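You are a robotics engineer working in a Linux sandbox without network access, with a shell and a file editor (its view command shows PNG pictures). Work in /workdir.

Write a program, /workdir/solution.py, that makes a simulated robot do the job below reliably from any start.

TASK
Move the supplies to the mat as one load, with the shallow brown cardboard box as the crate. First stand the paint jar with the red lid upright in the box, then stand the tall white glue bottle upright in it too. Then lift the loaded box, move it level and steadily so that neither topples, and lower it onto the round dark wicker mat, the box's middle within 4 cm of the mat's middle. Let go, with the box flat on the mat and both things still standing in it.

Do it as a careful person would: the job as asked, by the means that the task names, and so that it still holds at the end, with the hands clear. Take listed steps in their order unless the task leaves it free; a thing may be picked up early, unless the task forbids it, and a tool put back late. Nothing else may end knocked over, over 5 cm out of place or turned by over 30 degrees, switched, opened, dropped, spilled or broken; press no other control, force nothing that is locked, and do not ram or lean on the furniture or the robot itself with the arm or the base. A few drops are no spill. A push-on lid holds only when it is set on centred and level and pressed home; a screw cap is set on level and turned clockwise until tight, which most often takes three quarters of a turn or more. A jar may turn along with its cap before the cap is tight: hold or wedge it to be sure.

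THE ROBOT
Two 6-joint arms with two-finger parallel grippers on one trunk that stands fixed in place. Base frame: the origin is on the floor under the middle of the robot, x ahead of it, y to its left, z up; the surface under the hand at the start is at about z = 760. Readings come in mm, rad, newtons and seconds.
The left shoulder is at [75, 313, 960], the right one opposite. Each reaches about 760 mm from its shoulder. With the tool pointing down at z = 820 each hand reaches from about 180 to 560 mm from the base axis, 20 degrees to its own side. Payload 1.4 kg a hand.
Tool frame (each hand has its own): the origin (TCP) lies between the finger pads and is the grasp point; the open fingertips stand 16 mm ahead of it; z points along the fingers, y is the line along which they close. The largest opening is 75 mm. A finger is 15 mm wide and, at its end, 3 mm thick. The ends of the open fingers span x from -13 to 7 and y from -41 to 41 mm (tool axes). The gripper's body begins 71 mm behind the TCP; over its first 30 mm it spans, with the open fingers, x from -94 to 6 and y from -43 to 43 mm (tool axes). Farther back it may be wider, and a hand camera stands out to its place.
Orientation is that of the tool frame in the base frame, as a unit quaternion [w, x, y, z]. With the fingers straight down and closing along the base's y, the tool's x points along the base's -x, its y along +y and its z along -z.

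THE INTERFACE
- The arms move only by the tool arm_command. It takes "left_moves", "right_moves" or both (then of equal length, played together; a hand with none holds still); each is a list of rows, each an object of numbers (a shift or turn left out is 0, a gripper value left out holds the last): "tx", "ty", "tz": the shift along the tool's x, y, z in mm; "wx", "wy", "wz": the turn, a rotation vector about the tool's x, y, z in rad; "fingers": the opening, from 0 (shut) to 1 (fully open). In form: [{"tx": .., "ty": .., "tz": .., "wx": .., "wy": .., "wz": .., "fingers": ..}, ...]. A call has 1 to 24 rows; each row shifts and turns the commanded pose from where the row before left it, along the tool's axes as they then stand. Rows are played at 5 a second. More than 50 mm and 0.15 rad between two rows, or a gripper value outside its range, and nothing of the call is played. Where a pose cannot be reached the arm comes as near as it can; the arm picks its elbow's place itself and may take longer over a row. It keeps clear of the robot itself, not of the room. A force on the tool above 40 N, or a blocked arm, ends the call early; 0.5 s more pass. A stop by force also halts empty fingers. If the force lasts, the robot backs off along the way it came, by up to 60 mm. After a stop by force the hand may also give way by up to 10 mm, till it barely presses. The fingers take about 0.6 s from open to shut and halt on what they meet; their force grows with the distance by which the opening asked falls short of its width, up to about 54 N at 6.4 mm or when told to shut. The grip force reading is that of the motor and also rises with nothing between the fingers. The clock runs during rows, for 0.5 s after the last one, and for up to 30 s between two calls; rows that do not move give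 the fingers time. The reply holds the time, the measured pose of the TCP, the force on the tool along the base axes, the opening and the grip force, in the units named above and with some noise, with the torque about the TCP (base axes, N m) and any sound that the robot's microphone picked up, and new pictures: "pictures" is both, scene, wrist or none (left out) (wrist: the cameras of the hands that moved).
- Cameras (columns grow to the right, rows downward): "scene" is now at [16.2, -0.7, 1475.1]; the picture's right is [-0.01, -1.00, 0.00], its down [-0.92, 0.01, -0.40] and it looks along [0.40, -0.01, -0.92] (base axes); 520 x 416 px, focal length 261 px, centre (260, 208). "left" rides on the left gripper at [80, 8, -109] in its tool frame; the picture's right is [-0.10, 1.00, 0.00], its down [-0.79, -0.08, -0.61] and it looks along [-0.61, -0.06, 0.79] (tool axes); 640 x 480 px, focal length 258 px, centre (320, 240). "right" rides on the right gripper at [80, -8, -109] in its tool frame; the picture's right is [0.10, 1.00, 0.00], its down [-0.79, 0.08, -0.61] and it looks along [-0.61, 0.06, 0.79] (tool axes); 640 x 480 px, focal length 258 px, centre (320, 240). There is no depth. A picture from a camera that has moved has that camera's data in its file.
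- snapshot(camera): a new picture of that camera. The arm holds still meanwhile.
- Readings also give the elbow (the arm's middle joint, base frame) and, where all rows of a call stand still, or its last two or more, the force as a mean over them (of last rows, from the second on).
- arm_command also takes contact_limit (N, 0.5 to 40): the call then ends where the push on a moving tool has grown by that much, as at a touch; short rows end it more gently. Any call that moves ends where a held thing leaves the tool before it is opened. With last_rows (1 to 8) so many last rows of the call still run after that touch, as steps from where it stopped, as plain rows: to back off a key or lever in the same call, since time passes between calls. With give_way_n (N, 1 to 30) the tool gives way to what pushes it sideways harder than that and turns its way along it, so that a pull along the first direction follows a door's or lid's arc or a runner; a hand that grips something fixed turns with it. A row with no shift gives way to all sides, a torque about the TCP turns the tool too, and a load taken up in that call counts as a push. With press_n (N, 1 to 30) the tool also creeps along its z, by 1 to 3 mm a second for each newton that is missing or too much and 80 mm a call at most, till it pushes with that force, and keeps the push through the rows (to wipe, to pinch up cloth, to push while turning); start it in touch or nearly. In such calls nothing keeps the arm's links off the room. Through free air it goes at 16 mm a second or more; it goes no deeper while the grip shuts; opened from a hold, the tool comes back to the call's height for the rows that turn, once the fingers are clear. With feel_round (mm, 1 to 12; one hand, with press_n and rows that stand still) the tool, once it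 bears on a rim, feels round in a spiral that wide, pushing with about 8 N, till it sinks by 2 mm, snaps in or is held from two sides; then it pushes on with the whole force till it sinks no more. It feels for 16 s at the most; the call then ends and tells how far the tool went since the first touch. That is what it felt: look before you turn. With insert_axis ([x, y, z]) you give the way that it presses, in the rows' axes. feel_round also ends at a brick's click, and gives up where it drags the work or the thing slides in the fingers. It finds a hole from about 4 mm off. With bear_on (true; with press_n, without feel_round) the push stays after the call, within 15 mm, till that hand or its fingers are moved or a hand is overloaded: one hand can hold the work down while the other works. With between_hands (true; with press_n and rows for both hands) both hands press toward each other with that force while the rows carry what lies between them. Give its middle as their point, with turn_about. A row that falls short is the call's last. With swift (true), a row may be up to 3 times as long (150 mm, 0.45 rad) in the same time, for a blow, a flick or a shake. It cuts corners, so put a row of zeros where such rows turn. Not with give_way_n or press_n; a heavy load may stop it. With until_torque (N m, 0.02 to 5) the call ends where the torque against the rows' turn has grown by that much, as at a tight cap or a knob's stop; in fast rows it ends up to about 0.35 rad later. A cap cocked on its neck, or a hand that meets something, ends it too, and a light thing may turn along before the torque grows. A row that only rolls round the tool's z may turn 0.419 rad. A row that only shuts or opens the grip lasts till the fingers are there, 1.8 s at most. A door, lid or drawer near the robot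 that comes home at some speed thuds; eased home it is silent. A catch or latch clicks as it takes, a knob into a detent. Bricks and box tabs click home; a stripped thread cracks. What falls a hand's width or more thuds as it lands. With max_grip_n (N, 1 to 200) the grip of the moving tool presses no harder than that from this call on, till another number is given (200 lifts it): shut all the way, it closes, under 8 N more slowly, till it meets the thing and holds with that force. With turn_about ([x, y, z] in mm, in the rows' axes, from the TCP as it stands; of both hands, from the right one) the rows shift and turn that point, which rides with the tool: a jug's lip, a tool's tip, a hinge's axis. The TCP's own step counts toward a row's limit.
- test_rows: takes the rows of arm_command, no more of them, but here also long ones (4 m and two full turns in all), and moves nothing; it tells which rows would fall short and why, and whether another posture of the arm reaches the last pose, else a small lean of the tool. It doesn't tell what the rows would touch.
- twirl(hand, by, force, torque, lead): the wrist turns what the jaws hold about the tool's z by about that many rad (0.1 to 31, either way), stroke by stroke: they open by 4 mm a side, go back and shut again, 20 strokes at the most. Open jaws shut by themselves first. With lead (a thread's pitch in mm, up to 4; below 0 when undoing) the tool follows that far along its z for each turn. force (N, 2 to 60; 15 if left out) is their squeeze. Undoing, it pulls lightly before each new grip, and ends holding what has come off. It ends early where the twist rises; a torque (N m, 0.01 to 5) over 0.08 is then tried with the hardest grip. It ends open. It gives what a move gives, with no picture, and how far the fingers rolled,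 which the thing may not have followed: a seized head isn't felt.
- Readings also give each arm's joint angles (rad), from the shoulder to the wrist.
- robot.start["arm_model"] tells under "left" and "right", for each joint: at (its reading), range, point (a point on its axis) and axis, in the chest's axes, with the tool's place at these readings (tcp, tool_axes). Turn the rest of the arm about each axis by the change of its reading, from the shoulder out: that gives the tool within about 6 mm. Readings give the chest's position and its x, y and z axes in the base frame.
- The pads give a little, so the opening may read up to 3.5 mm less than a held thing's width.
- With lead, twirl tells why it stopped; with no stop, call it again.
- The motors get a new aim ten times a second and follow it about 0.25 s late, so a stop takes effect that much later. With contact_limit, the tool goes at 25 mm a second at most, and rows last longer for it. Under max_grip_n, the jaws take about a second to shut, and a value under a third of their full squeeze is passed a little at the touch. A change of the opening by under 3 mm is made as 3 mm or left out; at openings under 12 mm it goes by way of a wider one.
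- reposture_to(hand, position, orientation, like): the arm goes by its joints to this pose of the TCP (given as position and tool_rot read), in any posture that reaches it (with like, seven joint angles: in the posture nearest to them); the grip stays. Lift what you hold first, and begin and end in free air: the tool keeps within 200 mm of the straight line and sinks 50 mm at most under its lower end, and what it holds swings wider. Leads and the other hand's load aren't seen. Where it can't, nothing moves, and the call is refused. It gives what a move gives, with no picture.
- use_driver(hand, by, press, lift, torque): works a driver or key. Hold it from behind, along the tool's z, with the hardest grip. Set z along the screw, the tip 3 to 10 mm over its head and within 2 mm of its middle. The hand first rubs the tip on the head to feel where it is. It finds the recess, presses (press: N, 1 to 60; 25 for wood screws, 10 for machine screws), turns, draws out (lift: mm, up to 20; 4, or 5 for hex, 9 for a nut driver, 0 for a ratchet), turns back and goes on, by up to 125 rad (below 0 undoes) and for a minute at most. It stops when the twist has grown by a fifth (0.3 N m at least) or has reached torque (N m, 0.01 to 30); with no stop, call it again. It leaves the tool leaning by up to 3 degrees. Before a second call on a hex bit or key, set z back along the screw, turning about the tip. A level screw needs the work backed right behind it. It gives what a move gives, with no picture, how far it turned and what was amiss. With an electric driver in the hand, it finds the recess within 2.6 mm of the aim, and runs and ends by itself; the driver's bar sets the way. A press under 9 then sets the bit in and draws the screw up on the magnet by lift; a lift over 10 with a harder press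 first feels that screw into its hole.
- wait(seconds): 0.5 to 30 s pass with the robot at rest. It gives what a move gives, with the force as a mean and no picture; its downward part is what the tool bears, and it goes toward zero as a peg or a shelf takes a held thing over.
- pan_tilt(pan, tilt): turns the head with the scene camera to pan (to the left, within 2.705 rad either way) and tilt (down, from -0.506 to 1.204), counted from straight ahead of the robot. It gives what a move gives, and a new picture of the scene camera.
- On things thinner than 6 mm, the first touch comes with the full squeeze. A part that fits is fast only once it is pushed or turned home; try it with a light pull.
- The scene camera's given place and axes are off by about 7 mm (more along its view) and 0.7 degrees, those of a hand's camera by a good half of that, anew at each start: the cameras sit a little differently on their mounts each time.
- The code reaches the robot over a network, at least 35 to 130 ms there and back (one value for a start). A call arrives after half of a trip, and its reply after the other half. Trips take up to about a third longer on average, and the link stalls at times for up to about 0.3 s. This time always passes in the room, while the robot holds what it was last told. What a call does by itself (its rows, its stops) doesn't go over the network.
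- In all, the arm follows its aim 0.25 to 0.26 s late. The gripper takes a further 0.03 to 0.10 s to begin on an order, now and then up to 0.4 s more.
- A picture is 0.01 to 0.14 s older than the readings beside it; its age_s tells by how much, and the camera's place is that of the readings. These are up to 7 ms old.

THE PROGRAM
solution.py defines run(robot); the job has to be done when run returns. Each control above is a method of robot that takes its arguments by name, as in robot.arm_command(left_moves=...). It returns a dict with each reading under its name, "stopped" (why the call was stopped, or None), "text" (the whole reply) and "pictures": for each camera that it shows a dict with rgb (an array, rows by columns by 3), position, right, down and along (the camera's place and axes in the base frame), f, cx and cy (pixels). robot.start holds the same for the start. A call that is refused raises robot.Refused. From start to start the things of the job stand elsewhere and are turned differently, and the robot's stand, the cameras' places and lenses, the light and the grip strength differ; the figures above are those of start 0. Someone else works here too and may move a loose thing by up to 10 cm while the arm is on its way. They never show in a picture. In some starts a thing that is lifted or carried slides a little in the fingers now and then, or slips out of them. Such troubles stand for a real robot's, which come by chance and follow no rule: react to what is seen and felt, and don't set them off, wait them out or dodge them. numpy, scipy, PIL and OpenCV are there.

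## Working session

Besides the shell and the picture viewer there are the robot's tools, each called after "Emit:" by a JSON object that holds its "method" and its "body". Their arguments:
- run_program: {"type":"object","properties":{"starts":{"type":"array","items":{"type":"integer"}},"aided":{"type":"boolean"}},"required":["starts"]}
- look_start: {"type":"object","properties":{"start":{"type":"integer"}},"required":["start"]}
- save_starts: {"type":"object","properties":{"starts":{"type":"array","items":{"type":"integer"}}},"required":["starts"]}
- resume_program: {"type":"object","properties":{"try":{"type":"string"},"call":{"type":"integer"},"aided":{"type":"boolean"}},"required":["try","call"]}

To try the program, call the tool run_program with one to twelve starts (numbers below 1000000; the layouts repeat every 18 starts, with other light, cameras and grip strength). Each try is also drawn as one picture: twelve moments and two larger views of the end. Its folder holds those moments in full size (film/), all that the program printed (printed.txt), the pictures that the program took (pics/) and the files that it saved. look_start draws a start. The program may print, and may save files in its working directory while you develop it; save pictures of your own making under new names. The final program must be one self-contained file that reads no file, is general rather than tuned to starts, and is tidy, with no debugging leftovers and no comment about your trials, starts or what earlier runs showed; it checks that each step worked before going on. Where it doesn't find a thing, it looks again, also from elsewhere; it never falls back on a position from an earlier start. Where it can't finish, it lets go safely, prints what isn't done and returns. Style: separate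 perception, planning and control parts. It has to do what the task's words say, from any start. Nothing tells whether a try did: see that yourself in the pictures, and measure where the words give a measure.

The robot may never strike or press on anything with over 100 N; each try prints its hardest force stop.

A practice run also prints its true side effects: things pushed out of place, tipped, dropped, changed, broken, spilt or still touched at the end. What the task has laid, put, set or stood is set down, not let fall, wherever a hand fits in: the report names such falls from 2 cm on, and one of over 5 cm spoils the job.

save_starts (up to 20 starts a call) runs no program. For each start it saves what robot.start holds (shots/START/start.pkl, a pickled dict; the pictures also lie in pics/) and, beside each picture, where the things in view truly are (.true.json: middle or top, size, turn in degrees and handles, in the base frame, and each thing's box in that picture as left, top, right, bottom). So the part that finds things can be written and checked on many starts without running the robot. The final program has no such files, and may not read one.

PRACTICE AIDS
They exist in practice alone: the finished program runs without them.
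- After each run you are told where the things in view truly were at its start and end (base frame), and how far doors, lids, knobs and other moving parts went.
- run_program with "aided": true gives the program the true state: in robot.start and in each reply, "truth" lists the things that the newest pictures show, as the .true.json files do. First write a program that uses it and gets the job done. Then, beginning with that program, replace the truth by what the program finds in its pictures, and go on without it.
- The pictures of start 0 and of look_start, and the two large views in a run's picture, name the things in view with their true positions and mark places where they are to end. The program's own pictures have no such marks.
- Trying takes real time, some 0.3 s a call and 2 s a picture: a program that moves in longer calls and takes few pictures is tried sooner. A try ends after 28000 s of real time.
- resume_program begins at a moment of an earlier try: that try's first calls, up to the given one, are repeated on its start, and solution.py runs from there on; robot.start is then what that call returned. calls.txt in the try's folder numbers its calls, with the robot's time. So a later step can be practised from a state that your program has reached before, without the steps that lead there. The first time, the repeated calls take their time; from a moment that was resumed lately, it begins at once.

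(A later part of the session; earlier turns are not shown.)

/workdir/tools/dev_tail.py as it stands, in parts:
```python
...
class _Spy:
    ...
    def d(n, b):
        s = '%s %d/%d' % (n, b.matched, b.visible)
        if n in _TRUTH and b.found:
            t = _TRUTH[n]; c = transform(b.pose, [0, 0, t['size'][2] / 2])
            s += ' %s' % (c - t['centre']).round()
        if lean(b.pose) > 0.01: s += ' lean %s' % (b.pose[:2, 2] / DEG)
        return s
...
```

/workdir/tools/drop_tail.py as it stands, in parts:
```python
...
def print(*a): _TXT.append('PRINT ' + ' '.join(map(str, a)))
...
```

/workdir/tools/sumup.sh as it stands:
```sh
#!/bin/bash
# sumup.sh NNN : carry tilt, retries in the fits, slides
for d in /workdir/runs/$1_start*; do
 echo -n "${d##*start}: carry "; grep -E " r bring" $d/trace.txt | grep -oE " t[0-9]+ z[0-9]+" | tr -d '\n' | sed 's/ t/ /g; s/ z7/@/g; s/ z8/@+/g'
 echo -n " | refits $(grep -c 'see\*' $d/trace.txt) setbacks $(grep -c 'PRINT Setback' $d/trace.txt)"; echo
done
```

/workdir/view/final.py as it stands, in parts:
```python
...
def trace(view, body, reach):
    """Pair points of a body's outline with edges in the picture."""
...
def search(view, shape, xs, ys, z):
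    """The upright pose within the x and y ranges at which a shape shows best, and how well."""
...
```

View /workdir/runs/035_start2007/film.png

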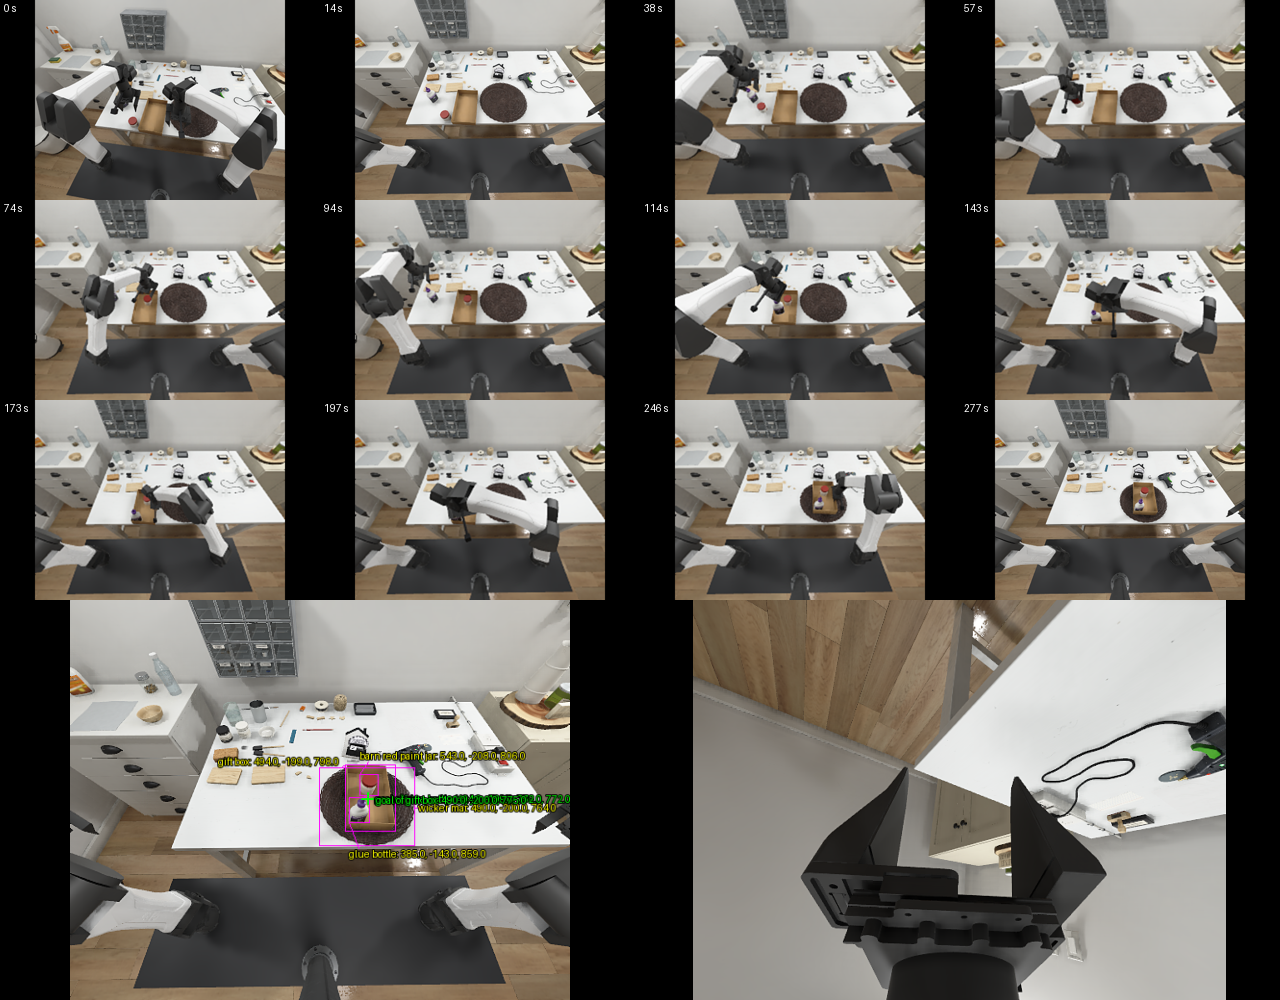

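```bash
cd /workdir && tools/sumup.sh 035; grep -v bias runs/035_start2005/trace.txt | cut -c1-170 | grep -B8 -A6 "Setback"
```

```text
2000: carry  | refits 1 setbacks 0
2001: carry  | refits 0 setbacks 0
2002: carry  | refits 0 setbacks 0
2003: carry  | refits 2 setbacks 0
2004: carry  | refits 0 setbacks 0
2005: carry  | refits 0 setbacks 1
2006: carry  | refits 1 setbacks 0
2007: carry  | refits 1 setbacks 1
2008: carry  | refits 1 setbacks 0
2009: carry  | refits 0 setbacks 0
2010: carry  | refits 0 setbacks 0
2011: carry  | refits 0 setbacks 0
 17       see box 104/106; bottle 21/22
          held  lean [-0.4 -0.3]
 18  35.5 l bring     to [548. 259. 826.] err [-0.2  0.4 -4.7] [0.1 0.5 0. ] w 58.3/34 b1 
          slide [-0.4  0.   0.6] [-0.  -0.3  0. ]
 19       see box 102/104; bottle 28/29
          held  lean [ 0.2 -0.3]
   STOPPED stopped in row 6 (left hand): the held thing left the tool; the commanded pose is now the measured one
 20  38.6 l bring     to [548. 259. 901.] err [ 5.9 -1.4  4.6] [-0.4 -1.6 -0. ] w 19.1/0 b1 
PRINT Setback: stopped in row 6 (left hand): the held thing left the tool
 23  42.2 l grip (75.0,) w 75.1/0 
 24  44.1 l rise      to [554. 257. 966.] err [ 1.  -0.1 -0.2] [-0.  -0.4 -0. ] w 75.1/0 b0 
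 25  45.5 l hover     to [ 515.  261. 1015.] err [ 0.2 -1.1 -1.2] [-0.   0.2 -0.1] w 75.1/0 b0 
 26  49.9 l park      to [ 200.  600. 1015.] err [ 0.9 -0.3  0.8] [ 0.  -0.1  0. ] w 75.1/0 b0 
 27       see mat 67/73; box 58/59; jar 13/13; bottle 8/10
 28  52.9 l grip (75.0,) w 75.1/0 
```

Emit:
{"method": "run_program", "body": {"starts": [2012,2013,2014,2015,2016,2017,2018,2019,2020,2021,2022,2023]}}

```text
start 2012: the program ran to its end; ended at 198 s after 105 calls; force stops 0; side effects: none; picture: runs/036_start2012/film.png
truly, at the start (base frame, mm): barn red paint jar middle [418.0, 223.0, 794.0], turned 30.0 degrees; gift box top [440.0, 60.0, 764.0], turned 0.0 degrees; glue bottle middle [482.0, 415.0, 847.0], turned 116.0 degrees; gift box middle [440.0, 60.0, 790.0], turned 0.0 degrees; wicker mat middle [490.0, -250.0, 764.0], turned -90.0 degrees; blank plaque middle [635.0, 180.0, 766.0], turned -86.0 degrees; rough plaque middle [630.0, 380.0, 766.0], turned -95.0 degrees
truly, at the end (base frame, mm): barn red paint jar middle [537.0, -262.0, 806.0], turned 11.0 degrees; gift box top [487.0, -252.0, 772.0], turned -1.0 degrees; glue bottle middle [377.0, -201.0, 859.0], turned 61.0 degrees; gift box middle [487.0, -252.0, 798.0], turned -1.0 degrees; wicker mat middle [490.0, -250.0, 764.0], turned -90.0 degrees
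truly, parts that move: loaded glue stick slides from 0 (shut) to 126 (open) mm: 0 at the start, 0 to 0 on the way, 0 at the end; glue gun trigger turns from 0 (shut) to 17 (open) degrees: -0 at the start, -0 to -0 on the way, -0 at the end
Done: the box is on the mat, and the jar and the bottle stand in it.

start 2013: the program ran to its end; ended at 274 s after 144 calls; force stops 0; side effects: none; picture: runs/036_start2013/film.png
truly, at the start (base frame, mm): barn red paint jar middle [299.0, 176.0, 794.0], turned 99.0 degrees; gift box top [390.0, 10.0, 764.0], turned 0.0 degrees; glue bottle middle [415.0, 244.0, 847.0], turned -57.0 degrees; gift box middle [390.0, 10.0, 790.0], turned 0.0 degrees; wicker mat middle [440.0, -300.0, 764.0], turned -90.0 degrees; blank plaque middle [585.0, 130.0, 766.0], turned -86.0 degrees; wood offcut middle [595.0, -7.0, 764.0], turned -50.0 degrees; rough plaque middle [580.0, 330.0, 766.0], turned -95.0 degrees; month bar middle [669.0, -268.0, 765.0], turned 87.0 degrees
truly, at the end (base frame, mm): barn red paint jar middle [485.0, -312.0, 806.0], turned 135.0 degrees; gift box top [436.0, -301.0, 772.0], turned -1.0 degrees; glue bottle middle [326.0, -251.0, 859.0], turned -93.0 degrees; gift box middle [436.0, -301.0, 798.0], turned -1.0 degrees; wicker mat middle [440.0, -300.0, 764.0], turned -90.0 degrees
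truly, parts that move: loaded glue stick slides from 0 (shut) to 126 (open) mm: 0 at the start, 0 to 0 on the way, 0 at the end; glue gun trigger turns from 0 (shut) to 17 (open) degrees: -0 at the start, -0 to -0 on the way, -0 at the end
Setback: stopped in row 6 (right hand): the held thing left the tool
Done: the box is on the mat, and the jar and the bottle stand in it.

start 2014: the program ran to its end; ended at 209 s after 112 calls; force stops 0; side effects: none; picture: runs/036_start2014/film.png
truly, at the start (base frame, mm): barn red paint jar middle [474.0, 282.0, 794.0], turned -81.0 degrees; gift box top [440.0, 110.0, 764.0], turned 0.0 degrees; glue bottle middle [424.0, 379.0, 847.0], turned 66.0 degrees; gift box middle [440.0, 110.0, 790.0], turned 0.0 degrees; wicker mat middle [490.0, -200.0, 764.0], turned -90.0 degrees
truly, at the end (base frame, mm): barn red paint jar middle [544.0, -213.0, 806.0], turned -123.0 degrees; gift box top [490.0, -203.0, 772.0], turned 0.0 degrees; glue bottle middle [387.0, -148.0, 859.0], turned 17.0 degrees; gift box middle [490.0, -203.0, 798.0], turned 0.0 degrees; wicker mat middle [490.0, -200.0, 764.0], turned -90.0 degrees
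truly, parts that move: loaded glue stick slides from 0 (shut) to 126 (open) mm: 0 at the start, 0 to 0 on the way, 0 at the end; glue gun trigger turns from 0 (shut) to 17 (open) degrees: -0 at the start, -0 to -0 on the way, -0 at the end
Done: the box is on the mat, and the jar and the bottle stand in it.

start 2015: the program ran to its end; ended at 204 s after 109 calls; force stops 0; side effects: none; picture: runs/036_start2015/film.png
truly, at the start (base frame, mm): barn red paint jar middle [476.0, 242.0, 794.0], turned -177.0 degrees; gift box top [440.0, 60.0, 764.0], turned 0.0 degrees; glue bottle middle [392.0, 380.0, 847.0], turned -41.0 degrees; gift box middle [440.0, 60.0, 790.0], turned 0.0 degrees; wicker mat middle [490.0, -250.0, 764.0], turned -90.0 degrees
truly, at the end (base frame, mm): barn red paint jar middle [542.0, -261.0, 806.0], turned 159.0 degrees; gift box top [492.0, -250.0, 772.0], turned -2.0 degrees; glue bottle middle [379.0, -197.0, 859.0], turned -91.0 degrees; gift box middle [492.0, -250.0, 798.0], turned -2.0 degrees; wicker mat middle [490.0, -250.0, 764.0], turned -90.0 degrees
truly, parts that move: loaded glue stick slides from 0 (shut) to 126 (open) mm: 0 at the start, 0 to 0 on the way, 0 at the end; glue gun trigger turns from 0 (shut) to 17 (open) degrees: -0 at the start, -0 to -0 on the way, -0 at the end
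Done: the box is on the mat, and the jar and the bottle stand in it.

start 2016: the program ran to its end; ended at 250 s after 132 calls; force stops 0; side effects: none; picture: runs/036_start2016/film.png
truly, at the start (base frame, mm): barn red paint jar middle [479.0, 198.0, 794.0], turned 74.0 degrees; gift box top [401.0, 32.0, 764.0], turned -11.0 degrees; glue bottle middle [472.0, 367.0, 847.0], turned 152.0 degrees; gift box middle [401.0, 32.0, 790.0], turned -11.0 degrees; wicker mat middle [490.0, -300.0, 764.0], turned -90.0 degrees; wood offcut middle [619.0, -59.0, 764.0], turned -105.0 degrees; wood offcut middle [645.0, -7.0, 764.0], turned -50.0 degrees; rough plaque middle [630.0, 330.0, 766.0], turned -95.0 degrees; blank plaque middle [635.0, 130.0, 766.0], turned -86.0 degrees
truly, at the end (base frame, mm): barn red paint jar middle [541.0, -317.0, 806.0], turned 48.0 degrees; gift box top [492.0, -299.0, 772.0], turned -11.0 degrees; glue bottle middle [391.0, -230.0, 859.0], turned 77.0 degrees; gift box middle [492.0, -299.0, 798.0], turned -11.0 degrees; wicker mat middle [490.0, -300.0, 764.0], turned -90.0 degrees
truly, parts that move: loaded glue stick slides from 0 (shut) to 126 (open) mm: 0 at the start, 0 to 0 on the way, 0 at the end; glue gun trigger turns from 0 (shut) to 17 (open) degrees: -0 at the start, -0 to -0 on the way, -0 at the end
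Setback: stopped in row 6 (left hand): the held thing left the tool
Done: the box is on the mat, and the jar and the bottle stand in it.

start 2017: the program ran to its end; ended at 201 s after 104 calls; force stops 0; side effects: none; picture: runs/036_start2017/film.png
truly, at the start (base frame, mm): barn red paint jar middle [502.0, 238.0, 794.0], turned 70.0 degrees; gift box top [490.0, 60.0, 764.0], turned 0.0 degrees; glue bottle middle [375.0, 310.0, 847.0], turned -82.0 degrees; gift box middle [490.0, 60.0, 790.0], turned 0.0 degrees; wicker mat middle [540.0, -250.0, 764.0], turned -90.0 degrees; blank plaque middle [685.0, 180.0, 766.0], turned -86.0 degrees; rough plaque middle [680.0, 380.0, 766.0], turned -95.0 degrees
truly, at the end (base frame, mm): barn red paint jar middle [585.0, -259.0, 806.0], turned 35.0 degrees; gift box top [533.0, -247.0, 772.0], turned 0.0 degrees; glue bottle middle [422.0, -198.0, 859.0], turned -116.0 degrees; gift box middle [533.0, -247.0, 798.0], turned 0.0 degrees; wicker mat middle [540.0, -250.0, 764.0], turned -90.0 degrees
truly, parts that move: loaded glue stick slides from 0 (shut) to 126 (open) mm: 0 at the start, 0 to 0 on the way, 0 at the end; glue gun trigger turns from 0 (shut) to 17 (open) degrees: -0 at the start, -0 to -0 on the way, -0 at the end
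Done: the box is on the mat, and the jar and the bottle stand in it.

start 2018: the program ran to its end; ended at 194 s after 101 calls; force stops 0; side effects: none; picture: runs/036_start2018/film.png
truly, at the start (base frame, mm): barn red paint jar middle [381.0, 218.0, 794.0], turned -1.0 degrees; gift box top [440.0, 60.0, 764.0], turned 0.0 degrees; glue bottle middle [396.0, 374.0, 847.0], turned -125.0 degrees; gift box middle [440.0, 60.0, 790.0], turned 0.0 degrees; wicker mat middle [490.0, -250.0, 764.0], turned -90.0 degrees; blank plaque middle [635.0, 180.0, 766.0], turned -86.0 degrees; rough plaque middle [630.0, 380.0, 766.0], turned -95.0 degrees
truly, at the end (base frame, mm): barn red paint jar middle [540.0, -257.0, 806.0], turned -19.0 degrees; gift box top [491.0, -249.0, 772.0], turned 0.0 degrees; glue bottle middle [388.0, -192.0, 859.0], turned -170.0 degrees; gift box middle [491.0, -249.0, 798.0], turned 0.0 degrees; wicker mat middle [490.0, -250.0, 764.0], turned -90.0 degrees
truly, parts that move: loaded glue stick slides from 0 (shut) to 126 (open) mm: 0 at the start, 0 to 0 on the way, 0 at the end; glue gun trigger turns from 0 (shut) to 17 (open) degrees: -0 at the start, -0 to -0 on the way, -0 at the end
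Done: the box is on the mat, and the jar and the bottle stand in it.

start 2019: the program ran to its end; ended at 282 s after 141 calls; force stops 0; side effects: white glue tipped; white glue was dropped, not set down; glue bottle was let fall 15 cm into its place; picture: runs/036_start2019/film.png
truly, at the start (base frame, mm): barn red paint jar middle [339.0, 217.0, 794.0], turned 11.0 degrees; gift box top [390.0, 60.0, 764.0], turned 0.0 degrees; glue bottle middle [411.0, 412.0, 847.0], turned -71.0 degrees; gift box middle [390.0, 60.0, 790.0], turned 0.0 degrees; wicker mat middle [440.0, -250.0, 764.0], turned -90.0 degrees; blank plaque middle [585.0, 180.0, 766.0], turned -86.0 degrees; rough plaque middle [580.0, 380.0, 766.0], turned -95.0 degrees
truly, at the end (base frame, mm): barn red paint jar middle [442.0, 51.0, 798.0], turned -12.0 degrees; gift box top [390.0, 60.0, 764.0], turned 0.0 degrees; glue bottle middle [314.0, 382.0, 781.0], turned -84.0 degrees; gift box middle [390.0, 60.0, 790.0], turned 0.0 degrees; wicker mat middle [440.0, -250.0, 764.0], turned -90.0 degrees
Setback: stopped in row 5 (left hand): the held thing left the tool
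Setback: no way to bring the bottle to the box
Setback: no way to bring the bottle to the box
Setback: no way to bring the bottle to the box
Setback: no way to bring the bottle to the box
Setback: no way to bring the bottle to the box
Setback: no way to bring the bottle to the box
Setback: no way to bring the bottle to the box
Setback: no way to bring the bottle to the box
Setback: no way to bring the bottle to the box
Setback: no way to bring the bottle to the box
Setback: no way to bring the bottle to the box
Setback: no way to bring the bottle to the box
Not done: the bottle does not stand in the box; the box is not on the middle of the mat; a last close look has not shown both supplies standing in the box

start 2020: the program ran to its end; ended at 207 s after 111 calls; force stops 0; side effects: none; picture: runs/036_start2020/film.png
truly, at the start (base frame, mm): barn red paint jar middle [316.0, 252.0, 794.0], turned 10.0 degrees; gift box top [440.0, 10.0, 764.0], turned 0.0 degrees; glue bottle middle [452.0, 352.0, 847.0], turned 114.0 degrees; gift box middle [440.0, 10.0, 790.0], turned 0.0 degrees; wicker mat middle [490.0, -300.0, 764.0], turned -90.0 degrees; blank plaque middle [635.0, 130.0, 766.0], turned -86.0 degrees; rough plaque middle [630.0, 330.0, 766.0], turned -95.0 degrees
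truly, at the end (base frame, mm): barn red paint jar middle [516.0, -310.0, 806.0], turned -16.0 degrees; gift box top [485.0, -300.0, 772.0], turned 0.0 degrees; glue bottle middle [373.0, -250.0, 859.0], turned 65.0 degrees; gift box middle [485.0, -300.0, 798.0], turned 0.0 degrees; wicker mat middle [490.0, -300.0, 764.0], turned -90.0 degrees
truly, parts that move: loaded glue stick slides from 0 (shut) to 126 (open) mm: 0 at the start, 0 to 0 on the way, 0 at the end; glue gun trigger turns from 0 (shut) to 17 (open) degrees: -0 at the start, -0 to -0 on the way, -0 at the end
Done: the box is on the mat, and the jar and the bottle stand in it.

start 2021: the program ran to its end; ended at 197 s after 102 calls; force stops 0; side effects: none; picture: runs/036_start2021/film.png
truly, at the start (base frame, mm): barn red paint jar middle [399.0, 185.0, 794.0], turned 125.0 degrees; gift box top [490.0, 10.0, 764.0], turned 0.0 degrees; glue bottle middle [452.0, 303.0, 847.0], turned -68.0 degrees; gift box middle [490.0, 10.0, 790.0], turned 0.0 degrees; wicker mat middle [540.0, -300.0, 764.0], turned -90.0 degrees
truly, at the end (base frame, mm): barn red paint jar middle [587.0, -310.0, 806.0], turned 126.0 degrees; gift box top [532.0, -299.0, 772.0], turned -1.0 degrees; glue bottle middle [419.0, -249.0, 859.0], turned -106.0 degrees; gift box middle [532.0, -299.0, 798.0], turned -1.0 degrees; wicker mat middle [540.0, -300.0, 764.0], turned -90.0 degrees
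truly, parts that move: loaded glue stick slides from 0 (shut) to 126 (open) mm: 0 at the start, 0 to 0 on the way, 0 at the end; glue gun trigger turns from 0 (shut) to 17 (open) degrees: -0 at the start, -0 to -0 on the way, -0 at the end
Done: the box is on the mat, and the jar and the bottle stand in it.

start 2022: the program ran to its end; ended at 205 s after 112 calls; force stops 0; side effects: none; picture: runs/036_start2022/film.png
truly, at the start (base frame, mm): barn red paint jar middle [412.0, 222.0, 794.0], turned 65.0 degrees; gift box top [440.0, 10.0, 764.0], turned 0.0 degrees; glue bottle middle [506.0, 174.0, 847.0], turned 40.0 degrees; gift box middle [440.0, 10.0, 790.0], turned 0.0 degrees; wicker mat middle [490.0, -300.0, 764.0], turned -90.0 degrees; blank plaque middle [635.0, 130.0, 766.0], turned -86.0 degrees; rough plaque middle [630.0, 330.0, 766.0], turned -95.0 degrees
truly, at the end (base frame, mm): barn red paint jar middle [534.0, -309.0, 806.0], turned 42.0 degrees; gift box top [484.0, -301.0, 772.0], turned 0.0 degrees; glue bottle middle [380.0, -245.0, 859.0], turned 14.0 degrees; gift box middle [484.0, -301.0, 798.0], turned 0.0 degrees; wicker mat middle [490.0, -300.0, 764.0], turned -90.0 degrees
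truly, parts that move: loaded glue stick slides from 0 (shut) to 126 (open) mm: 0 at the start, 0 to 0 on the way, 0 at the end; glue gun trigger turns from 0 (shut) to 17 (open) degrees: -0 at the start, -0 to -0 on the way, -0 at the end
Done: the box is on the mat, and the jar and the bottle stand in it.

start 2023: the program ran to its end; ended at 285 s after 155 calls; force stops 0; side effects: none; picture: runs/036_start2023/film.png
truly, at the start (base frame, mm): barn red paint jar middle [536.0, 254.0, 794.0], turned -39.0 degrees; gift box top [490.0, 60.0, 764.0], turned 0.0 degrees; glue bottle middle [498.0, 359.0, 847.0], turned 20.0 degrees; gift box middle [490.0, 60.0, 790.0], turned 0.0 degrees; wicker mat middle [540.0, -250.0, 764.0], turned -90.0 degrees
truly, at the end (base frame, mm): barn red paint jar middle [580.0, -256.0, 806.0], turned -91.0 degrees; gift box top [532.0, -248.0, 772.0], turned 0.0 degrees; glue bottle middle [423.0, -198.0, 859.0], turned -65.0 degrees; gift box middle [532.0, -248.0, 798.0], turned 0.0 degrees; wicker mat middle [540.0, -250.0, 764.0], turned -90.0 degrees
truly, parts that move: loaded glue stick slides from 0 (shut) to 126 (open) mm: 0 at the start, 0 to 0 on the way, 0 at the end; glue gun trigger turns from 0 (shut) to 17 (open) degrees: -0 at the start, -0 to -0 on the way, -0 at the end
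Setback: stopped in row 7 (left hand): the held thing left the tool
Setback: stopped in row 6 (left hand): the held thing left the tool
Done: the box is on the mat, and the jar and the bottle stand in it.
```

```bash
cd /workdir && grep -v bias runs/036_start2019/trace.txt | cut -c1-170 | awk 'NR>=48 && NR<=110'
```

```text
 39  64.6 l grip (75.0,) w 74.7/0 
 40  66.5 l rise      to [424.  55. 876.] err [-0.1  1.3 -1.4] [ 0.1 -0.  -0.1] w 74.7/0 b0 
 41  68.5 l hover     to [ 424.   56. 1015.] err [0.  1.7 4.6] [-0.3 -0.8 -0. ] w 74.7/0 b0 
 42  73.7 l park      to [ 200.  600. 1015.] err [1.9 0.5 0.5] [-0.3  0.1 -0.4] w 74.7/0 b0 
 43       see mat 80/87; box 70/71; jar 15/15; bottle 10/11
 44  76.7 l grip (75.0,) w 74.7/0 
 45  80.3 l hover     to [ 270.  240. 1015.] err [0.6 0.2 1. ] [-0.1  0.2 -0.2] w 74.7/0 b0 
 46       see mat 63/63; box 168/172; jar 33/33; bottle 31/31
 47  84.3 l hover     to [ 399.  417. 1015.] err [ 0.2 -1.  -0.1] [-0.3  0.3 -0.1] w 74.7/0 b0 
 48       see box 39/41; bottle 40/40
 49  86.5 l reach_for to [396. 417. 970.] err [-0.8  0.2 -0.7] [-0.4  0.3 -0. ] w 74.7/0 b0 
 50       see box 38/40; bottle 46/46
 51  89.7 l reach_for to [396. 417. 908.] err [-0.1  0.8  2.4] [ 0.3 -0.3  0.2] w 74.7/0 b0 
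 52       see box 5/6; bottle 61/61
 53  91.8 l reach_for to [396. 416. 908.] err [-0.5  0.  -1.7] [0.2 0.2 0.1] w 74.7/0 b0 
 54       see box 6/8; bottle 63/63
 55  95.2 l grip (0, 40) w 29.1/36 
          slide [-0.4  0.5 -1.8] [ 0.2 -0.2  0. ]
 56       see box 7/9
          held  lean [0.  0.2]
 57  98.3 l bring     to [396. 416. 919.] err [2.6 0.8 2.6] [ 0.2 -0.6  0.2] w 26.0/35 b1 
          slide [13.8 -0.  12.6] [-1.1 -0.6  0.1]
 58       see box 8/11
          held  lean [-0.8 -1.4]
 59 101.3 l bring     to [ 398.  417. 1011.] err [-0.3 -0.2 -0.5] [0.2 0.2 0. ] w 25.7/34 b1 
          slide [ 0.5 -0.2 -0.3] [-0.6 -0.5  0. ]
 60       see box 38/40
          held  lean [-1.  -2.2]
   STOPPED stopped in row 5 (left hand): the held thing left the tool; the commanded pose is now the measured one
 61 104.0 l bring     to [ 394.  232. 1011.] err [ 13.5 134.2   2.2] [ 0.7 -1.4 22.8] w 0.0/24 b1 
PRINT Setback: stopped in row 5 (left hand): the held thing left the tool
 64 107.7 l grip (75.0,) w 75.0/0 
 65 110.9 l park      to [ 200.  600. 1015.] err [ 1.6 -1.4 -2.5] [-0.4  0.  -0.2] w 75.0/0 b0 
 66       see** mat 80/87; box 70/71; jar 15/15; bottle 6/12 FIRST {'mat': (80, 87), 'box': (70, 71), 'jar': (15, 15), 'bottle': (4, 12)}
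 67 114.0 l grip (75.0,) w 75.0/0 
 68 118.0 l hover     to [ 270.  184. 1015.] err [ 1.2  1.5 -0.3] [-0.2  0.   0.2] w 75.0/0 b0 
 69       see** mat 67/67; box 128/136; jar 36/36; bottle 38/38 lean [-56.9  -6.3] FIRST {'mat': (67, 68), 'box': (124, 136), 'jar': (36, 36), 'bottle': (8, 54)}
PRINT Setback: no way to bring the bottle to the box
 70 123.2 l park      to [ 200.  600. 1015.] err [ 0.5 -2.7 -1.5] [-0.7  0.4 -0. ] w 75.0/0 b0 
 71       see** mat 80/87; box 70/71; jar 15/15; bottle 7/12 FIRST {'mat': (80, 87), 'box': (70, 71), 'jar': (15, 15), 'bottle': (4, 12)}
 72 126.3 l grip (75.0,) w 75.0/0 
 73 130.3 l hover     to [ 270.  211. 1015.] err [ 2.1 -0.1 -0.7] [-0.3 -0.3  0.1] w 75.0/0 b0 
 74       see mat 89/89; box 169/173; jar 27/27
 75 133.7 l hover     to [ 201.  322. 1015.] err [-0.1 -1.1 -0.4] [-0.1 -0.1  0.1] w 75.0/0 b0 
 76       see*** mat 74/77; box 115/117; jar 11/11; bottle 36/36 lean [-57.   -5.8] FIRST {'mat': (74, 76), 'box': (115, 117), 'jar': (11, 11), 'bottle': (0, 41)}
PRINT Setback: no way to bring the bottle to the box
 77 139.1 l park      to [ 200.  600. 1015.] err [-1.5  0.3 -0.1] [-0.1  0.5 -0.3] w 75.0/0 b0 
 78       see** mat 80/87; box 70/71; jar 15/15; bottle 6/12 FIRST {'mat': (80, 87), 'box': (70, 71), 'jar': (15, 15), 'bottle': (4, 12)}
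 79 142.2 l grip (75.0,) w 75.0/0 
 80 146.2 l hover     to [ 270.  193. 1015.] err [1.6 0.1 0.6] [-0.3 -0.1  0.4] w 75.0/0 b0 
 81       see mat 81/81; box 164/168; jar 33/33
 82 149.7 l hover     to [ 201.  322. 1015.] err [ 0.3  0.  -0.5] [-0.2 -0.3 -0.1] w 75.0/0 b0 
 83       see*** mat 26/27; box 148/151; jar 31/32; bottle 30/32 lean [-57.  -5.] FIRST {'mat': (27, 27), 'box': (148, 152), 'jar': (31, 32), 'bottle': (0, 40)}
PRINT Setback: no way to bring the bottle to the box
 84 154.0 l park      to [ 200.  600. 1015.] err [-1.  -3.1 -2.4] [-0.5  0.  -0.2] w 75.0/0 b0 
 85       see mat 80/87; box 70/71; jar 15/15; bottle 6/12
 86 157.1 l grip (75.0,) w 75.0/0 
 87 161.1 l hover     to [ 270.  183. 1015.] err [-0.9 -2.5  0.9] [ 0.  -0.2 -0.1] w 75.0/0 b0 
 88       see** mat 70/70; box 124/136; jar 36/36; bottle 42/42 lean [-57.   -6.2] FIRST {'mat': (71, 71), 'box': (128, 136), 'jar': (36, 36), 'bottle': (9, 49)}
PRINT Setback: no way to bring the bottle to the box
 89 166.2 l park      to [ 200.  600. 1015.] err [ 0.4 -0.9 -1.7] [-0.4  0.1  0.1] w 75.0/0 b0 
 90       see** mat 80/87; box 70/71; jar 15/15; bottle 6/12 FIRST {'mat': (80, 87), 'box': (70, 71), 'jar': (15, 15), 'bottle': (4, 12)}
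 91 169.4 l grip (75.0,) w 75.0/0 
```

View /workdir/runs/036_start2019/film.png

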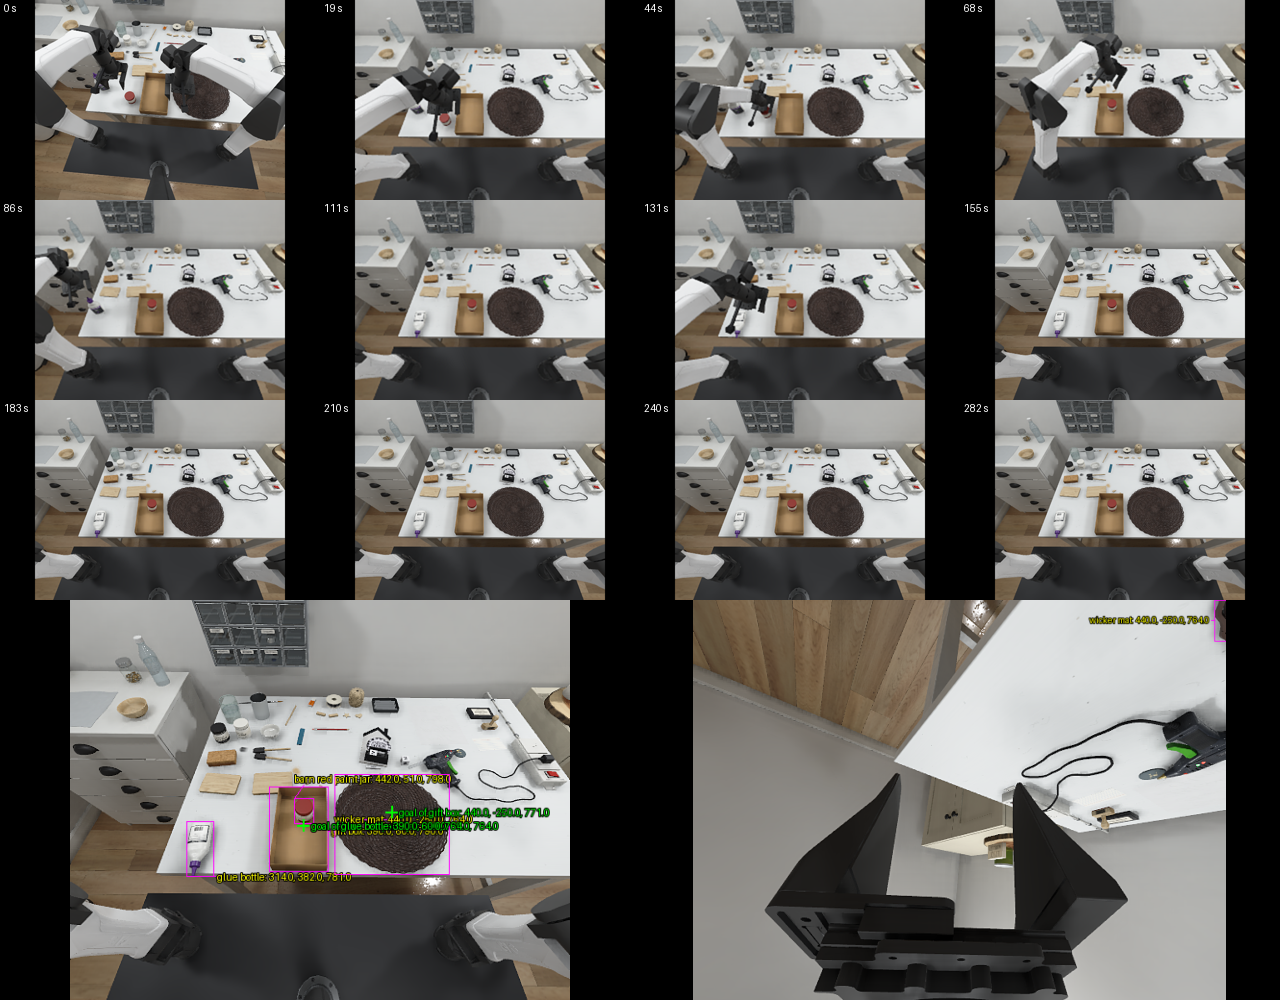

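```bash
cd /workdir && cat > tools/slides.py <<'EOF'
import glob,re,sys,numpy as np
out=[]
for f in sorted(glob.glob('runs/*/trace.txt')):
    if int(f[5:8])<int(sys.argv[1]): continue
    cur=None
    for line in open(f):
        m=re.search(r'([lr]) grip \(0, (\d+)\) w ([\d.]+)',line)
        if m and m[2]!='8':
            w=float(m[3]); cur=dict(f=f[5:-10],name='jar' if w>50 else 'bottle' if w>15 else 'box',ev=[],big=False,w=w,n=0); continue
        if cur is None: continue
        m=re.search(r'bring .* w ([\d.]+)/',line)
        if m:
            cur['n']+=1
            if abs(float(m[1])-cur['w'])>1.5: cur['ev'].append(f"[{cur['n']}]w{m[1]}"); cur['w']=float(m[1])
        m=re.search(r'slide \[([^\]]*)\] \[([^\]]*)\]',line)
        if m:
            s=np.array(m[1].split(),float); r=np.array(m[2].split(),float)
            if np.linalg.norm(s)>5 or np.abs(r).max()>4: cur['ev'].append(f"[{cur['n']}]s{s[0]:.0f},{s[2]:.0f} r{r[1]:.0f}"); cur['big']=True
        if 'Setback' in line: cur['ev'].append('SB:'+('left' if 'left the tool' in line else line.split('Setback:')[1].strip()[-22:])); cur['big']=True
        if re.search(r'grip \((75|38)',line):
            out.append(cur); cur=None
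for name in sys.argv[2:]:
    L=[c for c in out if c['name']==name]
    print(name,len(L),'holds')
    for c in L:
        if c['big']: print('  ',c['f'],' '.join(c['ev']))
EOF
python tools/slides.py 14 bottle
```

```text
bottle 142 holds
   015_start41 [4]s6,5 r0
   016_start305 [1]w0.0 SB:left
   018_start322 [2]w0.0 SB:left
   018_start322 [2]w0.0 SB:left
   018_start324 [2]w0.0 SB:left
   018_start324 [2]s12,10 r-0 SB:down to the fingertips
   018_start329 [2]w0.0 SB:left
   021_start1009 [1]w0.0 SB:left
   021_start1009 [2]s10,12 r-0
   022_start7 [1]w0.0 SB:left
   022_start9 [2]w0.0 SB:left
   022_start9 [2]w0.0 SB:left
   023_start402 [1]w0.0 SB:left
   023_start402 [2]w0.0 SB:left
   023_start405 [1]w25.7 [2]s15,10 r0 [6]w0.0 SB:left
   023_start405 [0]s3,-8 r-0
   023_start408 [4]s2,5 r-0
   026_start408 [0]s-5,2 r-6
   027_start16 [0]s6,0 r-1
   028_start502 [2]w0.0 SB:left
   028_start502 [3]s2,5 r-0 [4]s2,6 r0
   028_start505 [1]w0.0 SB:left
   028_start505 [1]w27.4 [2]s9,12 r-0 SB:as slid in the fingers
   029_start2 [0]s2,-1 r-20
   030_start7 SB:ree way for the bottle
   031_start9 [0]s-4,4 r0
   031_start9 [0]s-4,-2 r-16 SB:ree way for the bottle
   031_start9 [2]w0.0 SB:left
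   036_start2016 [1]w3.7 SB:left
   036_start2016 [3]s2,5 r-1
   036_start2019 [1]w26.0 [1]s14,13 r-1 [3]w0.0 SB:left
   036_start2023 [1]w0.0 SB:left
   036_start2023 [1]s11,9 r-1 [6]w27.4
```

```bash
cd /workdir && python tools/slides.py 14 jar; python tools/slides.py 23 box; for n in 'l grip \(0, 40\) w 2' 'l grip \(0, 40\) w [56]' 'r grip \(0, 200\)'; do cat runs/0[23]*/trace.txt | grep -E "$n" | grep -oE "w [0-9.]+" | cut -c3- | sort -n | awk '{a[NR]=$1} END{print NR, a[1],a[2],a[3],a[int(NR*0.1)],a[int(NR/2)],a[NR-1],a[NR]}'; done
```

```text
jar 126 holds
   015_start44 [2]s7,14 r0 SB:down to the fingertips
   015_start44 [2]w12.3 SB:left
   016_start300 [2]s10,15 r1 SB:down to the fingertips
   016_start307 [2]w12.4 SB:left
   016_start307 [2]w5.9 SB:left
   016_start310 [2]w33.1 SB:left
   017_start313 [3]s4,4 r-4
   018_start323 [2]w8.1 SB:left
   022_start16 [2]w32.7 SB:left
   023_start402 [2]w0.0 SB:left
   023_start408 [2]w0.0 SB:left
   028_start502 [2]w23.2 SB:left
   028_start505 [2]w0.0 SB:left
   028_start510 [2]s3,11 r-1
   035_start2005 [2]w19.1 SB:left
   035_start2006 [4]s3,2 r-4
   036_start2013 [4]w44.5 SB:left
   036_start2023 [2]w12.7 SB:left
box 64 holds
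   023_start402 [6]w0.0 SB:left
   023_start408 [3]w0.0 SB:left
   023_start410 [3]w0.0 SB:left
   025_start408 [2]s15,17 r2 SB:down to the fingertips
   026_start408 [2]s20,44 r3 SB:down to the fingertips
   026_start408 [2]s18,38 r1 SB:down to the fingertips
   028_start504 [2]s4,-4 r3
   028_start506 [2]s4,18 r0 SB:as slid in the fingers
   028_start510 [2]w0.0 SB:left
   031_start9 [5]s18,22 r-0 SB:as slid in the fingers
   031_start9 [3]s21,23 r-0 SB:as slid in the fingers
   035_start2001 [2]s-4,4 r-0
   035_start2004 [2]s4,4 r-0
   035_start2007 [2]s6,16 r0 SB:as slid in the fingers
   035_start2007 [2]s-2,-7 r4 [3]s3,8 r-4
   036_start2013 [4]s1,1 r-4
   036_start2022 [2]s-4,3 r-0
80 28.4 28.7 28.7 28.8 29.0 29.4 29.8
68 58.1 58.1 58.1 58.2 58.5 59.0 59.0
85 2.2 2.2 2.2 2.2 2.3 2.4 2.4
```

```bash
cd /workdir && grep -v bias runs/036_start2013/trace.txt | cut -c1-150 | awk 'NR<=62' | grep -vE "held  lean"
```

```text
  1   1.8 l hover     to [ 301.  139. 1015.] err [0.  0.2 0.5] [-0.2 -0.  -0.1] w 74.9/0 b0 
  2   6.2 l park      to [ 200.  600. 1015.] err [-1.1 -3.9 -2.3] [-0.3 -0.1  0.1] w 74.9/0 b0 
  3   8.0 r hover     to [ 317. -102. 1015.] err [ 0.4 -0.3 -0.6] [-0.   0.5  0.2] w 74.9/0 b0 
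  4  12.6 r park      to [ 200. -580. 1015.] err [0.9 1.1 1.5] [-0.4  0.1 -0.1] w 74.9/0 b0 
  5       see mat 77/82; box 66/66; jar 16/16; bottle 7/9
  6  15.8 l grip (75.0,) w 74.9/0 
  7  20.6 l hover     to [ 270.   88. 1015.] err [2.3 0.4 1.5] [ 0.1 -0.3  0. ] w 74.9/0 b0 
  8       see mat 114/116; box 129/130; jar 59/59; bottle 25/28
  9  24.5 l hover     to [ 303.  172. 1015.] err [ 1.2 -2.   2.4] [-0.1 -0.5  0.1] w 74.9/0 b0 
 10       see mat 52/52; box 142/146; jar 61/61; bottle 38/38
 11  28.2 l reach_for to [303. 170. 863.] err [-0.1  0.1  0.3] [ 0.1 -0.1 -0. ] w 74.9/0 b0 
 12       see*** mat 26/28; box 117/121; bottle 76/80; jar 52/52 FIRST {'mat': (26, 28), 'box': (100, 116), 'jar': (0, 81), 'bottle': (76, 80)}
 13  31.1 l rise      to [303. 172. 920.] err [-1.1  0.3 -2.4] [-0.1  0.4 -0.1] w 74.9/0 b0 
 14  32.7 l hover     to [ 302.  172. 1015.] err [0.1 0.7 1.3] [-0.2 -0.1  0. ] w 74.9/0 b0 
 15  38.3 l park      to [ 200.  600. 1015.] err [ 1.8 -3.4 -3.6] [-0.9  0.1 -0.3] w 74.9/0 b0 
 16  39.5 r grip (75.0,) w 74.9/0 
 17  45.0 r hover     to [ 236.   24. 1015.] err [ 0.9 -2.   0.8] [ 0.2  0.2 -0.4] w 74.9/0 b0 
 18       see mat 121/121; box 159/160; jar 36/36; bottle 23/23
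 19  49.3 r hover     to [ 328.  118. 1015.] err [-0.7  1.6  1.3] [ 0.2 -0.2  0. ] w 74.9/0 b0 
 20       see box 73/75; jar 46/48; bottle 24/25
 21  53.2 r reach_for to [360. 167. 863.] err [-1.3  0.1  2. ] [ 0.2  0.  -0.1] w 74.9/0 b0 
 22       see box 85/90; jar 75/75
 23  56.2 r reach_for to [360. 166. 812.] err [ 1.   1.2 -0.1] [0.2 0.2 0.3] w 74.9/0 b0 
 24       see box 136/139; jar 71/71
 25  58.9 r grip (0, 40) w 58.1/34 
          slide [-0.1 -0.   0.2] [ 0.1  0.2 -0. ]
 26       see box 138/140
 27  61.1 r bring     to [360. 167. 826.] err [ 0.9  1.3 -5.5] [0.1 0.  0.2] w 58.1/34 b1 
          slide [ 0.3  0.  -0.3] [ 0.1  0.2 -0. ]
 28       see box 120/124
 29  63.9 r bring     to [361. 168. 901.] err [0.4 0.1 3.4] [ 0.3 -0.1 -0.1] w 58.1/35 b1 
          slide [-0.3  0.1  0.4] [-0.2 -0.   0. ]
 30       see box 66/69; bottle 22/22
 31  66.9 r bring     to [413.  82. 901.] err [-1.2 -1.6 -4.1] [-0.3  0.5  0.1] w 58.5/35 b1 
          slide [ 2.5 -0.2  3. ] [ 0.2 -1.5 -0. ]
 32       see box 138/138
   STOPPED stopped in row 6 (right hand): the held thing left the tool; the commanded pose is now the measured one
 33  69.4 r bring     to [446.  -6. 905.] err [-2.2 17.9  4. ] [ 1.1 -1.   1.6] w 44.5/0 b1 
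PRINT Setback: stopped in row 6 (right hand): the held thing left the tool
 36  73.0 r grip (75.0,) w 74.9/0 
 37  75.0 r rise      to [445.  13. 966.] err [ 0.1  0.3 -5.2] [-0.2  0.2  0.1] w 74.9/0 b0 
 38  76.5 r hover     to [ 421.   -6. 1015.] err [ 1.6 -0.1 -4.6] [-0.3  0.2 -0.1] w 74.9/0 b0 
 40  82.7 r park      to [ 200. -580. 1015.] err [ 1.2 -1.2  3.3] [-0.2  0.   0.5] w 74.9/0 b0 
 41       see mat 77/82; box 62/64; jar 12/14; bottle 7/9
 42  85.8 l grip (75.0,) w 74.9/0 
 43  91.0 l hover     to [ 343.   49. 1015.] err [-1.5 -2.8  3.9] [-0.7 -0.3  0. ] w 74.9/0 b0 
 44       see mat 94/95; box 121/122; jar 42/42; bottle 31/31
 45  97.3 l hover     to [ 386.   80. 1015.] err [-1.6 -1.2  2.4] [-0.2  0.1  0.1] w 74.9/0 b0 
 46       see mat 64/66; box 120/160; jar 56/56
 47 100.9 l reach_for to [427.  51. 867.] err [ 0.2 -1.3  3. ] [-0.1 -0.4 -0.2] w 74.9/0 b0 
 48       see mat 35/35; box 239/277; jar 68/81
 49 104.0 l reach_for to [427.  49. 816.] err [-1.8 -0.6 -0.3] [0.1 0.  0. ] w 74.9/0 b0 
 50       see mat 2/2; box 278/283; jar 61/77
 51 106.6 l grip (0, 40) w 58.5/36 
          slide [-0.1 -1.2 -0.9] [-0.4 -0.8  0. ]
 52       see box 276/284
 53 108.8 l bring     to [426.  48. 829.] err [-1.6  0.  -2.7] [ 0.3  0.5 -0. ] w 58.5/34 b1 
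```

```bash
cd /workdir && cat tools/t_fallen2.py | head -50; cat tools/dev_tail.py | head -70; cat tools/ed.py
```

```text
import pickle,time,sys
src=open('view/final.py').read()
cases=[('024_start408',(4,11,16,18,20)),('025_start408',(4,8,12,14,16,29,34,36,38)),('022_start16',(116,121,126,131))]
data=[]
for d,c in cases:
    L=pickle.load(open(f'runs/{d}/log.pkl','rb')); data+=[L[i] for i in c]
V={'base':[]};_={
 'dil':[('patch, poses = (labels == label).astype(np.uint8), []','patch, poses = cv2.dilate((labels == label).astype(np.uint8), np.ones((2,2))), []')],
 'dil3':[('patch, poses = (labels == label).astype(np.uint8), []','patch, poses = cv2.dilate((labels == label).astype(np.uint8), np.ones((3,3))), []')],
 'agree':[('score = overlap(body.pose, patch)','score = overlap(body.pose, patch)/2+body.agreement/2'),('[:4]:','[:10]:')],
 'both':[('patch, poses = (labels == label).astype(np.uint8), []','patch, poses = cv2.dilate((labels == label).astype(np.uint8), np.ones((2,2))), []'),('score = overlap(body.pose, patch)','score = overlap(body.pose, patch)/2+body.agreement/2'),('[:4]:','[:10]:')]}
for k,subs in V.items():
    s=src
    for a,b in subs: assert a in s; s=s.replace(a,b)
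    exec(s); out=[]
    for e in data:
        v=View(list(e[2]['pictures'].values())[0]); v.camera=e[4]['camera']; v.blocked=np.unpackbits(e[4]['gripper']).reshape(480,640)
        p=seek_fallen(v,without(e[4]['bodies'],'bottle'))
        t=[t for t in e[2]['truth'] if t['name']=='glue bottle'][0]
        out.append('  -' if p is None else '%3.0f'%(lean(p)/DEG-t['tilt']))
    print('%6s'%k,*out)


# ---------------- development only ----------------
import pickle, traceback, sys
np.set_printoptions(precision=1, suppress=True, linewidth=200)
_N = {'gift box': 'box', 'wicker mat': 'mat', 'barn red paint jar': 'jar', 'glue bottle': 'bottle'}
_LOG, _TXT, _TRUTH = [], [], {}
_JOB = []
def _note(r):
    for t in r.get('truth', []):
        if t['name'] in _N and 'centre' in t: _TRUTH[_N[t['name']]] = t
class _Spy:
    def __init__(s, robot):
        s._r = robot; s.start = robot.start; s.Refused = robot.Refused; s.t = 0; s.last = robot.start
        _LOG.append(('start', {}, robot.start, None)); _note(robot.start)
    def __getattr__(s, k):
        def call(**a):
            r = getattr(s._r, k)(**a); _note(r); s.t = r['time_s']; s.last = r
            st = None
            if _JOB:
                j = _JOB[0]
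                st = {sd: dict(command=a_.command, borne=a_.borne, weight=a_.weight, weight_at=a_.weight_at.copy(), trim=a_.trim.copy(), bias=a_.bias.copy()) for sd, a_ in j.arms.items()}
            _LOG.append((k, a, r, st))
            if r['stopped']: _TXT.append('   STOPPED ' + r['stopped'])
            return r
        return call
def _tr(names):
    return ' | '.join('%s %s y%.0f t%s z%.0f' % (n, np.array(_TRUTH[n]['centre'][:2]), _TRUTH[n]['yaw'], _TRUTH[n]['tilt'], _TRUTH[n]['foot_top_z'][0]) for n in names if n in _TRUTH)
_move, _grip, _observe, _jinit, _look = Arm.move, Arm.grip, observe, Job.__init__, Job.look
def _jinit2(self, robot):
    _jinit(self, robot); _JOB[:] = [self]
def _move2(self, goal, *a, **k):
    try: _move(self, goal, *a, **k)
    finally:
        e = step_between(goal, self.pose)
        _TXT.append('%3d %5.1f %s %-9s to %s err %s %s w %.1f/%.0f b%d %s' % (len(_LOG) - 1, self.robot.t, self.side[0], sys._getframe(1).f_code.co_name, goal[:3, 3].round(), e[:3], e[3:] / DEG, self.width, self.squeeze, self.borne, _tr(list(_JOB[0].held)[:1])))
def _grip2(self, *a, **k):
    try: _grip(self, *a, **k)
    finally: _TXT.append('%3d %5.1f %s grip %s w %.1f/%.0f %s' % (len(_LOG) - 1, self.robot.t, self.side[0], a, self.width, self.squeeze, _tr(['jar', 'bottle', 'box'])))
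_LAST = []
_fit_things = fit_things
def fit_things(*a, **k):
    b = _fit_things(*a, **k); _LAST.append(b); return b
def observe(view, *a, **k):
    _LAST.clear()
    seen = _observe(view, *a, **k)
    def d(n, b):
        s = '%s %d/%d' % (n, b.matched, b.visible)
        if n in _TRUTH and b.found:
            t = _TRUTH[n]; c = transform(b.pose, [0, 0, t['size'][2] / 2])
            s += ' %s' % (c - t['centre']).round()
        if lean(b.pose) > 0.01: s += ' lean %s' % (b.pose[:2, 2] / DEG)
        return s
    _TXT.append("%3d       see%s " % (len(_LOG) - 1, "*" * (len(_LAST) - 1)) + '; '.join(d(n, b) for n, b in _LAST[-1].items() if b.visible) + (' FIRST ' + str({n: (b.matched, b.visible) for n, b in _LAST[0].items()}) if len(_LAST) > 1 else ''))
    _LOG[-1] = _LOG[-1] + (dict(camera=view.camera, bodies={n: b.pose for n, b in _LAST[-1].items()}, gripper=np.packbits(view.blocked)),)
    return seen
def _look2(self, *a, **k):
    try: return _look(self, *a, **k)
    finally:
        if self.held:
            n = self.gripped; p = self.things[n]; t = _TRUTH.get(n)
            _TXT.append('          held %s lean %s' % ((transform(p, [0, 0, t['size'][2] / 2]) - t['centre']).round() if t else '', p[:2, 2] / DEG))
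            if len(_LOG[-1]) > 4: _LOG[-1][4]['bodies'].update({n: self.things[n] for n in self.held})
        _TXT.append('            bias %s %s' % (self.arm.bias[:3], self.arm.bias[3:] / DEG))
_fit_load = fit_load
def fit_load(view, tool, held):
    r = _fit_load(view, tool, held)
    _TXT.append('          slide None' if r is None else '          slide %s %s' % (r[:3, 3], step_between(np.eye(4), r)[3:] / DEG))
    return r
Job.__init__, Arm.move, Arm.grip, Job.look = _jinit2, _move2, _grip2, _look2
def sub(path, old, new):
    path='src/'+path; s=open(path).read(); assert s.count(old)==1,(path,old,s.count(old)); open(path,'w').write(s.replace(old,new))
def between(path, first, after, new):
    """replace from the text first up to (not including) the text after; after=None: to the end"""
    path='src/'+path; s=open(path).read(); assert s.count(first)==1,(first,s.count(first)); a=s.index(first)
    b=len(s) if after is None else s.index(after,a+1); open(path,'w').write(s[:a]+new+s[b:])
```

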